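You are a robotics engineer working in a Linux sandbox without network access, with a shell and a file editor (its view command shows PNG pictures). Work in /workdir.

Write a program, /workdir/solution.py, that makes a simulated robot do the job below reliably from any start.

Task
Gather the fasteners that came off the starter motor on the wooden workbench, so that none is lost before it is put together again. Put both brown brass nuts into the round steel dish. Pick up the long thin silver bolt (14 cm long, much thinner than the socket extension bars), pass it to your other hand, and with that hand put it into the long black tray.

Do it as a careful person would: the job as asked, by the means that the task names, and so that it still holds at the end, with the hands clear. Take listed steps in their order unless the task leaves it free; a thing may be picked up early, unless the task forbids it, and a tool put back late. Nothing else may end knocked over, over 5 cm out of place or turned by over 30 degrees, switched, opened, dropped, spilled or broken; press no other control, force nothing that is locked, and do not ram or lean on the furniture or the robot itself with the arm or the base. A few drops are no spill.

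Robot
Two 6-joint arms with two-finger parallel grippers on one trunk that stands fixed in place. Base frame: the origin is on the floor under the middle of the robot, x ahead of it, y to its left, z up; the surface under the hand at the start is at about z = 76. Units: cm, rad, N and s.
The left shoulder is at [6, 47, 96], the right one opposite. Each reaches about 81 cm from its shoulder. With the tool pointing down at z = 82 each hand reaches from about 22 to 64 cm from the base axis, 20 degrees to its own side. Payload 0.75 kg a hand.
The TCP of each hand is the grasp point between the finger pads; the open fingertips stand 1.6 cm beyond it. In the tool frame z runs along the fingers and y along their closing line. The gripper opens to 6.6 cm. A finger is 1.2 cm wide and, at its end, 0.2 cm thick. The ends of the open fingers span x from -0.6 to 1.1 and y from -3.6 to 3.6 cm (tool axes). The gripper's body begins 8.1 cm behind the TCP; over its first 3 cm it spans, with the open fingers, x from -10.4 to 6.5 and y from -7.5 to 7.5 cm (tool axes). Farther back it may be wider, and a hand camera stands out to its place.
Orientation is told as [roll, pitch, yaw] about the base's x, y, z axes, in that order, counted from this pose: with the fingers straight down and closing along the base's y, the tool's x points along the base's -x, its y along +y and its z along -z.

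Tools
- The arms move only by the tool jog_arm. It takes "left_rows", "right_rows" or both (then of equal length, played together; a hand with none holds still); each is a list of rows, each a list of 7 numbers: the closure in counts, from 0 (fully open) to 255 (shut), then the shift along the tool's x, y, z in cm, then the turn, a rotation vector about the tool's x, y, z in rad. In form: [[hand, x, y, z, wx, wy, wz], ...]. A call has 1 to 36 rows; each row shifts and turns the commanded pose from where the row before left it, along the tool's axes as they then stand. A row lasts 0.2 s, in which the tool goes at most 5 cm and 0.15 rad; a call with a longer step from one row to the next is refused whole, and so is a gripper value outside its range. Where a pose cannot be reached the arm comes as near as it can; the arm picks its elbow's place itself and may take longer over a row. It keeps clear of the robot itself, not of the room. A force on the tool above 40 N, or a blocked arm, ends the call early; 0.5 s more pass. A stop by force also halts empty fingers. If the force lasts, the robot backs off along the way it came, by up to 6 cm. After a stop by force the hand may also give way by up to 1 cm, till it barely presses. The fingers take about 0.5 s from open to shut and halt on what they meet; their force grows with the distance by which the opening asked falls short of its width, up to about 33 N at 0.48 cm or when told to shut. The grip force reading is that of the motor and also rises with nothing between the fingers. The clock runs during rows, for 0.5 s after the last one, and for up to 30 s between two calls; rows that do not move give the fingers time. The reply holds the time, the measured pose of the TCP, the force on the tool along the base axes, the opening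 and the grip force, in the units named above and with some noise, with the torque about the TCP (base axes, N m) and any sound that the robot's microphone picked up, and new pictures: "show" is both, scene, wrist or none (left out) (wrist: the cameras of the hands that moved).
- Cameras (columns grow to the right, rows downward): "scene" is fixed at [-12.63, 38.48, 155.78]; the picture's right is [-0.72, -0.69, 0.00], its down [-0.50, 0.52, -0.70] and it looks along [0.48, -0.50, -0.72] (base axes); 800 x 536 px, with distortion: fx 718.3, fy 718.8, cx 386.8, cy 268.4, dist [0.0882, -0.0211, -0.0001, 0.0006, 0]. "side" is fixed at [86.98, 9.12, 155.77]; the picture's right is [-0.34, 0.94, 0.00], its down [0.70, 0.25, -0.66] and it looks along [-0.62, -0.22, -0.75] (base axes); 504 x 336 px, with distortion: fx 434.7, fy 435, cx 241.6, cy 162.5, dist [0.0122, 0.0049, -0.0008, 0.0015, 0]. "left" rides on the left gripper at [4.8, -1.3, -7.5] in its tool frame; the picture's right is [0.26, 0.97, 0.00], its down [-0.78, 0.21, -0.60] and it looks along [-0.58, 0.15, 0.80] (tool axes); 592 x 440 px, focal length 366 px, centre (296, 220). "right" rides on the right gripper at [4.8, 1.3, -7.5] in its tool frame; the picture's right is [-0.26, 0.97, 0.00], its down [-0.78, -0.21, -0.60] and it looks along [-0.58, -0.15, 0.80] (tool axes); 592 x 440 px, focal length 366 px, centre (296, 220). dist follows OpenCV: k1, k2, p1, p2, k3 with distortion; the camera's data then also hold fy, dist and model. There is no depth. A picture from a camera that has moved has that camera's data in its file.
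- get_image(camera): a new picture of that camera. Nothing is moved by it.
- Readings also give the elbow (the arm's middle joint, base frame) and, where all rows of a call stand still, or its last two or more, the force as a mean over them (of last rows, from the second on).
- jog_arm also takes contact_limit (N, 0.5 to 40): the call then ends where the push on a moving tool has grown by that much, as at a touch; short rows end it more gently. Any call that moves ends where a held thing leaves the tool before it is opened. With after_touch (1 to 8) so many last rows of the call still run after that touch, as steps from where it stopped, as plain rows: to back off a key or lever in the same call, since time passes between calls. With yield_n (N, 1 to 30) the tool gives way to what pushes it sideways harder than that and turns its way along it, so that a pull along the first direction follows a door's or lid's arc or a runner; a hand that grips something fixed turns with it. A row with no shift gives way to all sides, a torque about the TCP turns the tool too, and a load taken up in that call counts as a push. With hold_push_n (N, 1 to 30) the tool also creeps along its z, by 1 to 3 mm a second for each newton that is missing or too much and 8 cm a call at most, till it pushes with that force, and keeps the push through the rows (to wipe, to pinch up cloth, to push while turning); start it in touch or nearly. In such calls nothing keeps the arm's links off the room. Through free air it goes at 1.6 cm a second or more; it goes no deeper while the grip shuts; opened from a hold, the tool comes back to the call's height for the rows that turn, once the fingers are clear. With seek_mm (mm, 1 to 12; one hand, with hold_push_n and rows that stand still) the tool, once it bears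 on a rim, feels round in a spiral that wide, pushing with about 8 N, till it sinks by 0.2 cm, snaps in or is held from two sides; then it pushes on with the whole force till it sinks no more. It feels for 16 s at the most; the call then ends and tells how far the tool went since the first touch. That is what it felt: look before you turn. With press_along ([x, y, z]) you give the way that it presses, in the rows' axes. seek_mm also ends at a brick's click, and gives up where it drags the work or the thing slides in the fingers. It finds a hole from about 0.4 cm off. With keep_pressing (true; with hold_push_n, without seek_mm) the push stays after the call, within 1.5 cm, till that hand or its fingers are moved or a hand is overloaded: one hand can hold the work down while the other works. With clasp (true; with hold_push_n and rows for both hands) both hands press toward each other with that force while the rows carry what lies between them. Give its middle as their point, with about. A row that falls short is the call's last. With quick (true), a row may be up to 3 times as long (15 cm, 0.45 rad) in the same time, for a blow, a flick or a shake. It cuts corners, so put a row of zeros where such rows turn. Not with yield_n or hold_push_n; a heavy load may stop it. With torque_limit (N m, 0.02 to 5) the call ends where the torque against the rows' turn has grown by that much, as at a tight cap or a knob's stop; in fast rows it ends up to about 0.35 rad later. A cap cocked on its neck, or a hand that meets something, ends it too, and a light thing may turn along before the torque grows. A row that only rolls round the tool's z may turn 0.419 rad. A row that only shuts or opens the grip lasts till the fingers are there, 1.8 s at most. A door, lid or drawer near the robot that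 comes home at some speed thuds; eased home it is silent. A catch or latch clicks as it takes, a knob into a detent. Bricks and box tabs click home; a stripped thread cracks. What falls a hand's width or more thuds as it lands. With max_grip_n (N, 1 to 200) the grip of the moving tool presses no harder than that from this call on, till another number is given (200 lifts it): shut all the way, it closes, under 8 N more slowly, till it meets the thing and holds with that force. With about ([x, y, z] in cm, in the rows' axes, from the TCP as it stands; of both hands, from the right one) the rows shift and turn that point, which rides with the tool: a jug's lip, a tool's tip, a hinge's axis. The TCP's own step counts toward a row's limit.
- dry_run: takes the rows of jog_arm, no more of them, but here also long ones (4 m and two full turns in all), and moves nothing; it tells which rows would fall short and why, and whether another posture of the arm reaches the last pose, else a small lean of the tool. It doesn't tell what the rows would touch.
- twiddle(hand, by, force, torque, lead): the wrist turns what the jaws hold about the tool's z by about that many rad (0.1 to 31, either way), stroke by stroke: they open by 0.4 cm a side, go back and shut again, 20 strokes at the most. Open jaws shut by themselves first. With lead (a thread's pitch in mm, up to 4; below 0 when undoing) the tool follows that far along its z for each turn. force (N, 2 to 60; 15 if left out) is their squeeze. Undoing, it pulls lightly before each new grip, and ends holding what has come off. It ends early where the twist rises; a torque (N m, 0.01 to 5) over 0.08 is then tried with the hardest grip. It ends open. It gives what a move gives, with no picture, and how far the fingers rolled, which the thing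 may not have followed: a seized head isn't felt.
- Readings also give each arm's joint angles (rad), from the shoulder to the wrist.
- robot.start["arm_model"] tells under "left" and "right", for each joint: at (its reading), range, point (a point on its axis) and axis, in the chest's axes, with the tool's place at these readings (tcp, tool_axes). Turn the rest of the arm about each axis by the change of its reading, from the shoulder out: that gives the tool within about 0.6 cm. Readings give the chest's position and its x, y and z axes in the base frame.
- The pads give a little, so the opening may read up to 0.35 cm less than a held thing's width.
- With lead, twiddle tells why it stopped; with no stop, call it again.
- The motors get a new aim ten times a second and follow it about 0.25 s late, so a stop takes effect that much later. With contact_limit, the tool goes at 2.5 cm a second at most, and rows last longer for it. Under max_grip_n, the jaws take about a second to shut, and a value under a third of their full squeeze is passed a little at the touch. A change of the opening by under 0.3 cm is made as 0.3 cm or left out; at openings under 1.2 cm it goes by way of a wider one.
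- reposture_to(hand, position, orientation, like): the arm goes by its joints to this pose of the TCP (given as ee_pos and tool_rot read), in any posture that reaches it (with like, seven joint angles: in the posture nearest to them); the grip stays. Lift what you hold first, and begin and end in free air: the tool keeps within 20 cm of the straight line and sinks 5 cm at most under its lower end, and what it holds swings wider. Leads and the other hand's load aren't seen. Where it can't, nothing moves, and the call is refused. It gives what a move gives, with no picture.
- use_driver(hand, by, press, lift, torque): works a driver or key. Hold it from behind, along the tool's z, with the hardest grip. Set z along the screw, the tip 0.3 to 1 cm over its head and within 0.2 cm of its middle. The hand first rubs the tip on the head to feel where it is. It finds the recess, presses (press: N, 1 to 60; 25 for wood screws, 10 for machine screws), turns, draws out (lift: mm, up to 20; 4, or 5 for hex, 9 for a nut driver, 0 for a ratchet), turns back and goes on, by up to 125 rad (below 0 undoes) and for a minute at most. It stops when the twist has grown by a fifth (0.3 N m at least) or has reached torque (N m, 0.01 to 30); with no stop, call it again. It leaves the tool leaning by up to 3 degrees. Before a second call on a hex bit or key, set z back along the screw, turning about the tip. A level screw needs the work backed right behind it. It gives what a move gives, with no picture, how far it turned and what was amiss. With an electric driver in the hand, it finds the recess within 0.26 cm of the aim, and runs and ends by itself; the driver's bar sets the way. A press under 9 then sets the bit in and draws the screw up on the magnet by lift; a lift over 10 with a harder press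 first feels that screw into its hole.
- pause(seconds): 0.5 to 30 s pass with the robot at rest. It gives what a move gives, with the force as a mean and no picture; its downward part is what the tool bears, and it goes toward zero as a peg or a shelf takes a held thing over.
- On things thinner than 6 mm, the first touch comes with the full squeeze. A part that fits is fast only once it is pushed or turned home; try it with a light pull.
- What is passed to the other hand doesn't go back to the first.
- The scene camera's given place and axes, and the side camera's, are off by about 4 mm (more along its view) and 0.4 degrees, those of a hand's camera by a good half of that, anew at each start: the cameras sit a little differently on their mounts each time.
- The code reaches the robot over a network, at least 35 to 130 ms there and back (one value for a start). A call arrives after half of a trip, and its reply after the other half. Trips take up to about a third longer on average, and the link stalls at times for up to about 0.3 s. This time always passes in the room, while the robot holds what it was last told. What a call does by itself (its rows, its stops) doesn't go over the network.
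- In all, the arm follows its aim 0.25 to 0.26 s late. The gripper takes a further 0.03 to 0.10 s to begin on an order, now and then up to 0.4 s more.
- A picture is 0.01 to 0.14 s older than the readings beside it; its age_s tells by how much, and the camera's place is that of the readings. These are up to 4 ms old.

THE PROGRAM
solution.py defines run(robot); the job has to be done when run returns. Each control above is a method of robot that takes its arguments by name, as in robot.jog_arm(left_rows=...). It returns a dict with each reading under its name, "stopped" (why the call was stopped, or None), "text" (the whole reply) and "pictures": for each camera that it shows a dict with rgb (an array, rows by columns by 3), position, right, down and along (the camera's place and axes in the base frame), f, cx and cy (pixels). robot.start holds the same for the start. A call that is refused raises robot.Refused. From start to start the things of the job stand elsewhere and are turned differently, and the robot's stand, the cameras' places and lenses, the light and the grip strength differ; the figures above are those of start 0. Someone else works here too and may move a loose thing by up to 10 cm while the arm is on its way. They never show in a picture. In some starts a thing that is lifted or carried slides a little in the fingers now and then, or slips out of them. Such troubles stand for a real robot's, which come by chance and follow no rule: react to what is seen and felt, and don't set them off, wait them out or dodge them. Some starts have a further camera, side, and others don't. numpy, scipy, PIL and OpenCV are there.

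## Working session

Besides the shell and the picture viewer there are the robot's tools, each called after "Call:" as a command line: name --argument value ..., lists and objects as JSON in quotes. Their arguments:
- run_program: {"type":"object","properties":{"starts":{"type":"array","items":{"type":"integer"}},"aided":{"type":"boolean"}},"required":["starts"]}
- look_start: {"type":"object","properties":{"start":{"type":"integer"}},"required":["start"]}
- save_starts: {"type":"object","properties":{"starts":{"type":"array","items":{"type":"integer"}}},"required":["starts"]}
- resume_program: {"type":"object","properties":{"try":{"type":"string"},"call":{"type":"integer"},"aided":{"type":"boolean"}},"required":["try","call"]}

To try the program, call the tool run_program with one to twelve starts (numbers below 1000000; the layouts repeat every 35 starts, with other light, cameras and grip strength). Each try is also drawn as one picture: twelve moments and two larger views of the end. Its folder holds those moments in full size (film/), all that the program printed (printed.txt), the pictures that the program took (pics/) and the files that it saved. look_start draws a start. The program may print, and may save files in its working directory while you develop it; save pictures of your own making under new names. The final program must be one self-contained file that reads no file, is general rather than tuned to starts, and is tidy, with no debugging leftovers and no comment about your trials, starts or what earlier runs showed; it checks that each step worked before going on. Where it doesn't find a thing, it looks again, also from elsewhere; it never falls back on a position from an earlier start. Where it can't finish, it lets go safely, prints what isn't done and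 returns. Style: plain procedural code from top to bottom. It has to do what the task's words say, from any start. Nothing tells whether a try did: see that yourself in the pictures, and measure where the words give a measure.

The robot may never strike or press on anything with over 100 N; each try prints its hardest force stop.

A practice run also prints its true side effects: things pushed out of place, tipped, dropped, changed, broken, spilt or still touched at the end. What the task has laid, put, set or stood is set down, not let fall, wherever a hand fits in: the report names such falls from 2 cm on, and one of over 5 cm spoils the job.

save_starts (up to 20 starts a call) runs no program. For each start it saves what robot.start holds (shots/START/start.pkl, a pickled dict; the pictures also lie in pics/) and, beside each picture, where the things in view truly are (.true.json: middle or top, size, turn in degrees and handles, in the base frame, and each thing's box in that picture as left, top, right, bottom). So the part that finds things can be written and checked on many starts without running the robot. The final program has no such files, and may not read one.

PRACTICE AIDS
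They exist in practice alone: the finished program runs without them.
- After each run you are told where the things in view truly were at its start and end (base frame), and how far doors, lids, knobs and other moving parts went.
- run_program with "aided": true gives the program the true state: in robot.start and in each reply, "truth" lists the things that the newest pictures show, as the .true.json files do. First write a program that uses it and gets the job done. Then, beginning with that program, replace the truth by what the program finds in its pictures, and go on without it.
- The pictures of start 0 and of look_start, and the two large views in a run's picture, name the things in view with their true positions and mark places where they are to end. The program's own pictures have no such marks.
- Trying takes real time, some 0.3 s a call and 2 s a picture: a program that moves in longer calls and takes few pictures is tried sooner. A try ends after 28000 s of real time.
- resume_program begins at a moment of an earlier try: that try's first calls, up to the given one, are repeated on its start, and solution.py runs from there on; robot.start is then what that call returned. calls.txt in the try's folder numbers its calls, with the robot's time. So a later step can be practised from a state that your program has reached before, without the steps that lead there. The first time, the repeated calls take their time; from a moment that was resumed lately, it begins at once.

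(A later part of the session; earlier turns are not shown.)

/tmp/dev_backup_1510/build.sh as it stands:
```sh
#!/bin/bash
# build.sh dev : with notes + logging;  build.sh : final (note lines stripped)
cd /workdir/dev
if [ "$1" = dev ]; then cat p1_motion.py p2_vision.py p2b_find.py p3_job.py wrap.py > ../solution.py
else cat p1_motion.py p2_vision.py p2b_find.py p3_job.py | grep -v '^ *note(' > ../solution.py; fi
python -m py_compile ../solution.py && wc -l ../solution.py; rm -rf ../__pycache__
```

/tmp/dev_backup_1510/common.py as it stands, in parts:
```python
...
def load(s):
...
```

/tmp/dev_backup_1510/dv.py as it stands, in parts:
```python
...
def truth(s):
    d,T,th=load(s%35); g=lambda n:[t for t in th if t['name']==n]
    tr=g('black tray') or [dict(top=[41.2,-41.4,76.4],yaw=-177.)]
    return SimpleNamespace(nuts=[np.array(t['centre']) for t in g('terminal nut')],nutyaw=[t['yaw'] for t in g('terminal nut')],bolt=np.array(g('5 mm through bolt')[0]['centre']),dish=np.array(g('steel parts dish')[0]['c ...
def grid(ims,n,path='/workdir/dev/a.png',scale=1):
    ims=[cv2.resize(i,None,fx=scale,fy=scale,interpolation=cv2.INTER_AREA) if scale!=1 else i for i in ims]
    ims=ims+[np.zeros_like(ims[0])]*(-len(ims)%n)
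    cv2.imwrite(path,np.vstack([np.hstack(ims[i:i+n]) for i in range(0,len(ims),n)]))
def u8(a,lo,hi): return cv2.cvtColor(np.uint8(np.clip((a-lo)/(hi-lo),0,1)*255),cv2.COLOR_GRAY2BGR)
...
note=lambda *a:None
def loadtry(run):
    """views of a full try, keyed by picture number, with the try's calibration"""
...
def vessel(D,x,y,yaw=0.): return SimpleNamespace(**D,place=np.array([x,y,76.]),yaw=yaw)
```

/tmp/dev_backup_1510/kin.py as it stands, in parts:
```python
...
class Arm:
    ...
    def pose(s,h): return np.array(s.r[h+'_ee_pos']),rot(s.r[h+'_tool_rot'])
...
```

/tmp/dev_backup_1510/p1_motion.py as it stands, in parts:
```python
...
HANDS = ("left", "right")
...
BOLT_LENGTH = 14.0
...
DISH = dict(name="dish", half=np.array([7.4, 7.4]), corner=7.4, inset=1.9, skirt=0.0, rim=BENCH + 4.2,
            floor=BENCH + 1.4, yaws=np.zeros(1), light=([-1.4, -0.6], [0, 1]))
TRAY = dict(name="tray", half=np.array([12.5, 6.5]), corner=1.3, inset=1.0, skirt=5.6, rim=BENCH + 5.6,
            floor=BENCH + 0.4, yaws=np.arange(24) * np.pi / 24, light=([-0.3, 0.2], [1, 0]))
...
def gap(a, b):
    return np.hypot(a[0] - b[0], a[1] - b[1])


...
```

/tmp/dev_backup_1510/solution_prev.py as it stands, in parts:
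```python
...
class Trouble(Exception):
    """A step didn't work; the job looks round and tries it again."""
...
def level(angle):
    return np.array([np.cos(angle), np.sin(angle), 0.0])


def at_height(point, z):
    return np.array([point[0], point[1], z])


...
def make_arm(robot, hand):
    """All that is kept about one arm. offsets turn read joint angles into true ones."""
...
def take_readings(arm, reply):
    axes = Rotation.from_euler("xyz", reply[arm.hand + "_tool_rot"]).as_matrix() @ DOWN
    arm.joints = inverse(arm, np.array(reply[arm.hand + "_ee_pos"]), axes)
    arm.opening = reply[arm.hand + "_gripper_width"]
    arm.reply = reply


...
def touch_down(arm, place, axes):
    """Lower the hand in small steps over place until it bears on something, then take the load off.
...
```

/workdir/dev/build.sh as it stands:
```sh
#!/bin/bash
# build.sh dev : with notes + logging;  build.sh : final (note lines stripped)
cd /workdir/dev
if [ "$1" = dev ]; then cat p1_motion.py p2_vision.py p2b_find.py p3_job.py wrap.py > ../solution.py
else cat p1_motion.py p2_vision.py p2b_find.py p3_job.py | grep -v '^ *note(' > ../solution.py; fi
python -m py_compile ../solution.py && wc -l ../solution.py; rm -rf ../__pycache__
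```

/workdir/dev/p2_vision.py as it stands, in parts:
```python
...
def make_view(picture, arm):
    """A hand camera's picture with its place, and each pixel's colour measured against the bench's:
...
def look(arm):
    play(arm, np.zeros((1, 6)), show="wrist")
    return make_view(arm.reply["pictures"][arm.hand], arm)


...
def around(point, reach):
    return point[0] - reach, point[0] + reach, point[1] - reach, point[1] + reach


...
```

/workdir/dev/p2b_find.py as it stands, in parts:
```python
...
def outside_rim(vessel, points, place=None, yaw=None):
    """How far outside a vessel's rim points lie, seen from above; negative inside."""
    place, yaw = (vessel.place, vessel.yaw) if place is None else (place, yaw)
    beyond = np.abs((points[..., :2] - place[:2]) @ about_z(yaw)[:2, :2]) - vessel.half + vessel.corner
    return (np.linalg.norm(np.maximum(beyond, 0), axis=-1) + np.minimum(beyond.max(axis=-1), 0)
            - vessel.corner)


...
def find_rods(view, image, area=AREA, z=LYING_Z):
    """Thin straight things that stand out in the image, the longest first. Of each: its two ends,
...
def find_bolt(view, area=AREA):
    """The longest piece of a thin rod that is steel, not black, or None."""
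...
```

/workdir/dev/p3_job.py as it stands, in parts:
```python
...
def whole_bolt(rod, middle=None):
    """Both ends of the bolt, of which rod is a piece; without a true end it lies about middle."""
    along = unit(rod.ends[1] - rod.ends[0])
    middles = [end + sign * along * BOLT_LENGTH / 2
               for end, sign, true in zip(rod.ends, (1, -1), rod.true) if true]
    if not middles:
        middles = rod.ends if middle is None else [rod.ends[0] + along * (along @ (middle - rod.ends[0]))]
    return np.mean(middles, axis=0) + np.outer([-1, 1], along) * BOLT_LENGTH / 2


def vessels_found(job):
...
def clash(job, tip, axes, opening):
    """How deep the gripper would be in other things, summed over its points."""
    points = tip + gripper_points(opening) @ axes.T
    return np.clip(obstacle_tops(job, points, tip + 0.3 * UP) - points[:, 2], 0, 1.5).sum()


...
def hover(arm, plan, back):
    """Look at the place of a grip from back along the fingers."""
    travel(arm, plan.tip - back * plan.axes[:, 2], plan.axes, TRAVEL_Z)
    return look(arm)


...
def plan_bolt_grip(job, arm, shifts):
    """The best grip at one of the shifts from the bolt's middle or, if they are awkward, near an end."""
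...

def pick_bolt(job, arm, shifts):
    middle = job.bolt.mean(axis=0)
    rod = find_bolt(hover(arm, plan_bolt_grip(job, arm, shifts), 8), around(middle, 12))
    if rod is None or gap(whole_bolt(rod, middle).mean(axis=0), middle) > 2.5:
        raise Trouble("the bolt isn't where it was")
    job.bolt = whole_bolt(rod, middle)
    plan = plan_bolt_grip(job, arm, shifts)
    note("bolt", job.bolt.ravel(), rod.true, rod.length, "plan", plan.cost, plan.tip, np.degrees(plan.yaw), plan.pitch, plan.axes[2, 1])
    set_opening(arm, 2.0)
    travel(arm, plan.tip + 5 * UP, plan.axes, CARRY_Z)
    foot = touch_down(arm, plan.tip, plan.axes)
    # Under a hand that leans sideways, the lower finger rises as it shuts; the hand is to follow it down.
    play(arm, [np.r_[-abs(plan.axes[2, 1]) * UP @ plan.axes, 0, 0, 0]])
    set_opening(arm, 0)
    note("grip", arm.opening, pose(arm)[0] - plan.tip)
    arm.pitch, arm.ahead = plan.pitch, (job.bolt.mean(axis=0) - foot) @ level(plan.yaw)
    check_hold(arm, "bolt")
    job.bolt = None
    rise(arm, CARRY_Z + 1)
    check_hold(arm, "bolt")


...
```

Call:
resume_program --try "016_start160" --call 136

```text
start 160: the program ran to its end; ended at 179 s after 1 calls; force stops 0; side effects: none; picture: runs/017_start160/film.png
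truly, at the start (base frame, cm): terminal nut middle [30.1, 9.3, 76.3], turned 12.0 degrees; steel parts dish middle [43.2, 3.0, 78.1], turned -105.0 degrees; terminal nut middle [52.7, 30.4, 76.3], turned 38.0 degrees; 5 mm through bolt middle [40.0, 14.0, 76.3], turned -90.0 degrees; black tray top [37.8, -19.3, 76.4], turned 166.0 degrees; pinion middle [58.2, 23.9, 81.4], turned to 0.0 degrees (shut 0.0, open 360.0); parts tray middle [37.8, -19.3, 78.8], turned 166.0 degrees; starter motor middle [67.7, 17.6, 79.6], turned -117.0 degrees; left case latch middle [55.8, -16.7, 76.5], turned to 0.0 degrees (shut -90.0, open 0.0); swivel adapter middle [62.0, -15.6, 78.0], turned -180.0 degrees; swivel block middle [62.0, -16.5, 78.0], turned to -0.0 degrees (shut -40.0, open 40.0); swivel adapter's drive middle [62.0, -17.5, 78.0], turned to 0.0 degrees (shut -40.0, open 40.0)
truly, at the end (base frame, cm): terminal nut middle [41.0, 4.7, 77.7], turned 30.0 degrees; steel parts dish middle [43.2, 3.0, 78.1], turned -105.0 degrees; terminal nut middle [44.5, 5.8, 77.7], turned 46.0 degrees; 5 mm through bolt middle [40.0, 14.0, 76.3], turned -90.0 degrees; black tray top [37.8, -19.3, 76.4], turned 166.0 degrees; pinion middle [58.2, 23.9, 81.4], turned to 0.0 degrees (shut 0.0, open 360.0); starter motor middle [67.7, 17.6, 79.6], turned -117.0 degrees; black hex key middle [69.0, 5.7, 76.2], turned 2.0 degrees; small hex key middle [72.5, 4.4, 76.6], turned -134.0 degrees; left case latch middle [55.8, -16.7, 76.5], turned to 0.0 degrees (shut -90.0, open 0.0); parts tray middle [37.8, -19.3, 78.8], turned 166.0 degrees; swivel adapter middle [62.0, -15.6, 78.0], turned -180.0 degrees; swivel block middle [62.0, -16.5, 78.0], turned to -0.0 degrees (shut -40.0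, open 40.0); drive adapter middle [69.7, -11.5, 76.9], turned -112.0 degrees; swivel adapter's drive middle [62.0, -17.5, 78.0], turned to 0.0 degrees (shut -40.0, open 40.0); 8 mm deep socket middle [76.0, 33.4, 76.6], turned 43.0 degrees
truly, parts that move: pinion turns from 0 (shut) to 360 (open) degrees: 0 at the start, 0 to 0 on the way, 0 at the end; left case latch turns from -90 (shut) to 0 (open) degrees: 0 at the start, 0 to 0 on the way, 0 at the end; swivel block turns from -40 (shut) to 40 (open) degrees: -0 at the start, -0 to -0 on the way, -0 at the end; swivel adapter's drive turns from -40 (shut) to 40 (open) degrees: 0 at the start, 0 to 0 on the way, 0 at the end; right case latch turns from -90 (shut) to 0 (open) degrees: 0 at the start, 0 to 0 on the way, 0 at the end; tee bar head slides from -49 (shut) to 49 (open) mm: -0 at the start, -0 to -0 on the way, -0 at the end; ratchet reversing lever turns from -25 (shut) to 0 (open) degrees: -25 at the start, -25 to -25 on the way, -25 at the end
```

Call:
resume_program --try "016_start144" --call 159

```text
start 144: the program ran to its end; ended at 206 s after 1 calls; force stops 0; side effects: none; picture: runs/018_start144/film.png
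truly, at the start (base frame, cm): terminal nut middle [50.6, 6.8, 76.3], turned -87.0 degrees; steel parts dish middle [33.3, -14.2, 78.1], turned -91.0 degrees; terminal nut middle [36.0, 6.2, 76.3], turned 160.0 degrees; 5 mm through bolt middle [40.0, -1.0, 76.3], turned -90.0 degrees; black tray top [31.8, -39.5, 76.4], turned 56.0 degrees; parts tray middle [31.8, -39.5, 78.8], turned 56.0 degrees; left case latch middle [55.8, -31.7, 76.5], turned to 0.0 degrees (shut -90.0, open 0.0); swivel adapter middle [62.0, -30.6, 78.0], turned -180.0 degrees; swivel block middle [62.0, -31.5, 78.0], turned to -0.0 degrees (shut -40.0, open 40.0); swivel adapter's drive middle [62.0, -32.5, 78.0], turned to 0.0 degrees (shut -40.0, open 40.0); tee bar head middle [64.5, -35.4, 77.9], slid to -0.0 (shut -4.9, open 4.9); sliding tee bar middle [64.8, -35.4, 78.0], turned 180.0 degrees; long extension bar middle [66.8, -36.8, 78.0], turned 0.0 degrees; right case latch middle [55.8, -51.0, 76.5], turned to 0.0 degrees (shut -90.0, open 0.0); ratchet reversing lever middle [70.2, -31.8, 78.7], turned to -25.0 degrees (shut -25.0, open 0.0); drive adapter middle [69.7, -26.5, 76.9], turned -112.0 degrees
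truly, at the end (base frame, cm): terminal nut middle [31.4, -11.3, 77.7], turned -120.0 degrees; steel parts dish middle [33.3, -14.2, 78.1], turned -91.0 degrees; terminal nut middle [29.9, -14.4, 77.7], turned 149.0 degrees; 5 mm through bolt middle [40.0, -1.0, 76.3], turned -90.0 degrees; black tray top [31.8, -39.5, 76.4], turned 56.0 degrees; pinion middle [58.2, 8.9, 81.4], turned to 0.0 degrees (shut 0.0, open 360.0); parts tray middle [31.8, -39.5, 78.8], turned 56.0 degrees; starter motor middle [67.7, 2.6, 79.6], turned -117.0 degrees; black hex key middle [68.9, -9.3, 76.2], turned 2.0 degrees; left case latch middle [55.8, -31.7, 76.5], turned to 0.0 degrees (shut -90.0, open 0.0); small hex key middle [72.5, -10.6, 76.6], turned -134.0 degrees; right case latch middle [55.8, -51.0, 76.5], turned to 0.0 degrees (shut -90.0, open 0.0); swivel adapter middle [62.0, -30.6, 78.0], turned -180.0 degrees; swivel block middle [62.0, -31.5, 78.0], turned to -0.0 degrees (shut -40.0, open 40.0); swivel adapter's drive middle [62.0, -32.5, 78.0], turned to 0.0 degrees (shut -40.0, open 40.0); drive adapter middle [69.7, -26.5, 76.9], turned -112.0 degrees
truly, parts that move: left case latch turns from -90 (shut) to 0 (open) degrees: 0 at the start, 0 to 0 on the way, 0 at the end; swivel block turns from -40 (shut) to 40 (open) degrees: -0 at the start, -0 to -0 on the way, -0 at the end; swivel adapter's drive turns from -40 (shut) to 40 (open) degrees: 0 at the start, 0 to 0 on the way, 0 at the end; tee bar head slides from -49 (shut) to 49 (open) mm: -0 at the start, -0 to -0 on the way, -0 at the end; right case latch turns from -90 (shut) to 0 (open) degrees: 0 at the start, 0 to 0 on the way, 0 at the end; ratchet reversing lever turns from -25 (shut) to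 0 (open) degrees: -25 at the start, -25 to -25 on the way, -25 at the end; pinion turns from 0 (shut) to 360 (open) degrees: 0 at the start, 0 to 0 on the way, 0 at the end
```

```bash
cd /workdir; dev/build.sh dev; cat > dev/t8.py <<'E'
exec(open('/workdir/dev/dv.py').read())
ims=[]
for base,peek in (('016_start160','017_start160'),('016_start144','018_start144')):
    log,A,V=loadtry(base)
    r=pickle.load(open(f'/workdir/runs/{peek}/peek.pkl','rb'))[0]
    a=A['left']; take_readings(a,r); v=make_view(r['pictures']['left'],a)
    tip,ax=pose(a); print('tip',tip)
    for rod in find_rods(v,np.clip(v.grey,0,1),around(tip,16)): print(rod)
    im=r['pictures']['left']['rgb'][:,:,::-1].copy(); ims+= [im, np.uint8(u8(v.grey,0,1)*(0.5+0.5*v.valid[...,None]))]
grid(ims,2,scale=0.8)
E
python dev/t8.py
```

```text
1162 ../solution.py
tip [42.73 13.31 76.25]
namespace(ends=array([[45.93, 13.33, 76.3 ],
       [39.23, 13.37, 76.3 ]]), true=[True, False], length=np.float64(6.7009566143703))
tip [34.71 -1.16 75.86]
namespace(ends=array([[31.91, -1.34, 76.3 ],
       [41.61, -1.22, 76.3 ]]), true=[False, False], length=np.float64(9.706682088972482))
```

View /workdir/dev/a.png

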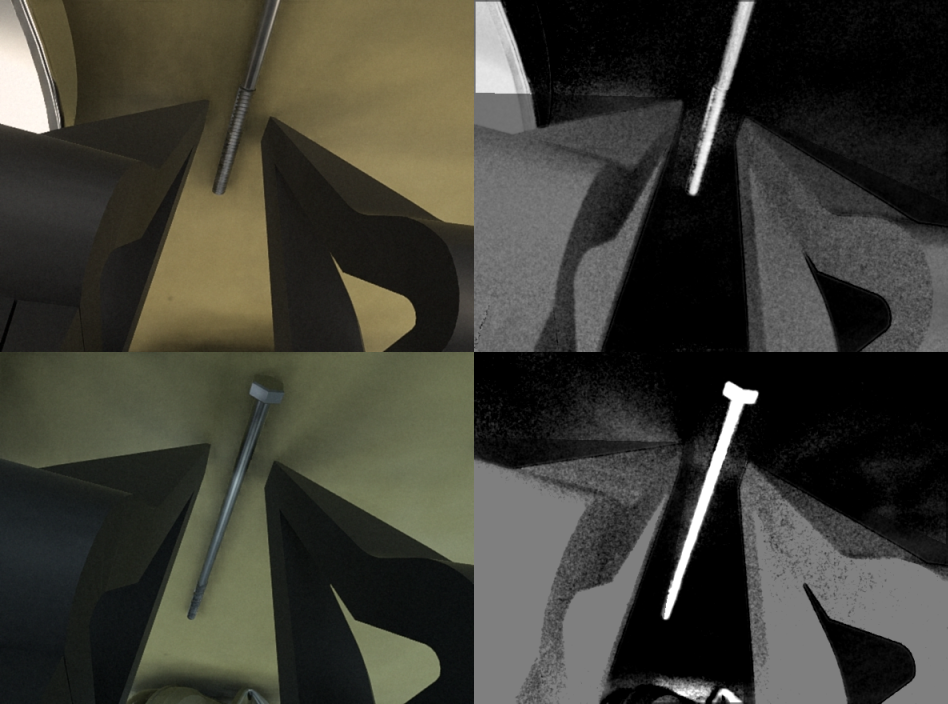

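```bash
cd /workdir/dev; python - <<'E'
def sub(f,a,b):
    s=open(f).read(); assert s.count(a)==1,(f,a,s.count(a)); open(f,'w').write(s.replace(a,b))
sub('p3_job.py','''    """Both ends of the bolt, of which rod is a piece; without a true end it lies about middle."""
''','''    """Both ends of the bolt, of which rod is a piece; without a true end it lies as near middle as it can."""
''')
sub('p3_job.py','''    if not middles:
        middles = rod.ends if middle is None else [rod.ends[0] + along * (along @ (middle - rod.ends[0]))]
    return np.mean(middles, axis=0) + np.outer([-1, 1], along) * BOLT_LENGTH / 2
''','''    if not middles:
        centre, slack = rod.ends.mean(axis=0), max(BOLT_LENGTH - rod.length, 0) / 2
        middles = [centre if middle is None else centre + along * np.clip(along @ (middle - centre), -slack, slack)]
    return np.mean(middles, axis=0) + np.outer([-1, 1], along) * BOLT_LENGTH / 2
''')
sub('p3_job.py','''def pick_bolt(job, arm, shifts):
    middle = job.bolt.mean(axis=0)
    rod = find_bolt(hover(arm, plan_bolt_grip(job, arm, shifts), 8), around(middle, 12))
    if rod is None or gap(whole_bolt(rod, middle).mean(axis=0), middle) > 2.5:
        raise Trouble("the bolt isn't where it was")
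    job.bolt = whole_bolt(rod, middle)
    plan = plan_bolt_grip(job, arm, shifts)
    note("bolt", job.bolt.ravel(), rod.true, rod.length, "plan", plan.cost, plan.tip, np.degrees(plan.yaw), plan.pitch, plan.axes[2, 1])
''','''def see_bolt(job, view):
    """Correct the bolt's place from a near view. Returns whether the view shows it."""
    middle = job.bolt.mean(axis=0)
    rod = find_bolt(view, around(middle, 12))
    if rod is not None:
        job.bolt = whole_bolt(rod, middle)
        note("seen", job.bolt.mean(axis=0) - middle, rod.true, rod.length)
    if gap(job.bolt.mean(axis=0), middle) > 2.5:
        raise Trouble("the bolt has been moved")
    return rod is not None


def pick_bolt(job, arm, shifts):
    if not see_bolt(job, hover(arm, plan_bolt_grip(job, arm, shifts), 8)):
        raise Trouble("the bolt isn't seen where it should be")
    plan = plan_bolt_grip(job, arm, shifts)
    note("bolt", job.bolt.ravel(), "plan", plan.cost, plan.tip, np.degrees(plan.yaw), plan.pitch, plan.axes[2, 1])
''')
sub('p3_job.py','''    foot = touch_down(arm, plan.tip, plan.axes)
    # Under a hand''','''    foot = touch_down(arm, plan.tip, plan.axes)
    see_bolt(job, look(arm))
    # Under a hand''')
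E
./build.sh dev; cat > t9.py <<'E'
exec(open('/workdir/dev/dv.py').read())
import re
# nuts moved before the survey?
for f in sorted(glob.glob('/workdir/runs/01[0-6]_*/out.txt')):
    s=int(f.split('start')[1].split('/')[0]); t=truth(s)
    l=[x for x in open(f) if ' survey ' in x]
    if not l: continue
    m=re.search(r'nuts \[(.*?)\] in',l[0]); n=np.array([float(v) for v in re.findall(r'-?\d+\.\d+',m.group(1))]).reshape(-1,3)
    d=[min(gap(a,b) for b in t.nuts) for a in n]
    if len(d)<2 or max(d)>2.2: print(f,np.round(d,1))
d,_,_=load(0); rb=SimpleNamespace(start=d); A=[make_arm(rb,h) for h in HANDS]
res=[]
for s in range(35):
    t=truth(s)
    job=SimpleNamespace(arms=A,dish=vessel(DISH,*t.dish[:2]),tray=vessel(TRAY,*t.tray[:2],np.radians(t.trayyaw)),nuts=[],nuts_done=[],clutter=np.zeros((90,224),bool))
    for a in np.arange(12)*np.pi/6:
        for r in (6,10):
            c=at_height(t.bolt+r*level(a),76.3); job.bolt=np.array([c-[7,0,0],c+[7,0,0]])
            line=np.linspace(*job.bolt,15)
            if min(outside_rim(job.dish,line).min(),outside_rim(job.tray,line).min())<0.6: continue
            try: p=plan_bolt_grip(job,A[0],(-4,4)); res.append((p.cost,s,*c[:2],p.pitch,np.degrees(np.arcsin(p.axes[2,1])),clash(job,p.tip,p.axes,2.0)))
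            except Trouble: res.append((np.inf,s,*c[:2],0,0,0))
res.sort(reverse=True); print(len(res)); print(np.array(res[:16]))
E
python t9.py
```

```text
1173 ../solution.py
626
[[ 45.47  26.    40.   -12.     5.   -24.    15.09]
 [ 18.98  26.    48.66 -11.    30.   -24.     0.  ]
 [ 13.9   17.    45.2   -4.    20.   -24.     0.29]
 [ 13.82  26.    43.   -11.2   20.   -24.     0.  ]
 [ 11.82  25.    48.66  -6.    15.   -16.     0.23]
 [ 11.27  26.    45.2   -9.    25.   -16.     0.  ]
 [ 10.9   26.    50.    -6.    30.   -16.     0.  ]
 [ 10.9   15.    50.    -6.    30.   -16.     0.  ]
 [  9.78   4.    43.    -6.2   10.   -24.     0.  ]
 [  9.67  29.    45.2   -4.     5.   -24.     0.  ]
 [  9.67  25.    45.2   -4.     5.   -24.     0.  ]
 [  9.64   4.    48.66  -6.    25.   -16.     0.  ]
 [  9.1   13.    40.    -6.    25.   -16.     0.  ]
 [  8.8   26.    37.   -11.2   20.   -16.     0.  ]
 [  8.07   9.    48.66  -1.     5.   -16.     0.57]
 [  7.71  26.    46.    -6.    20.   -16.     0.  ]]
```

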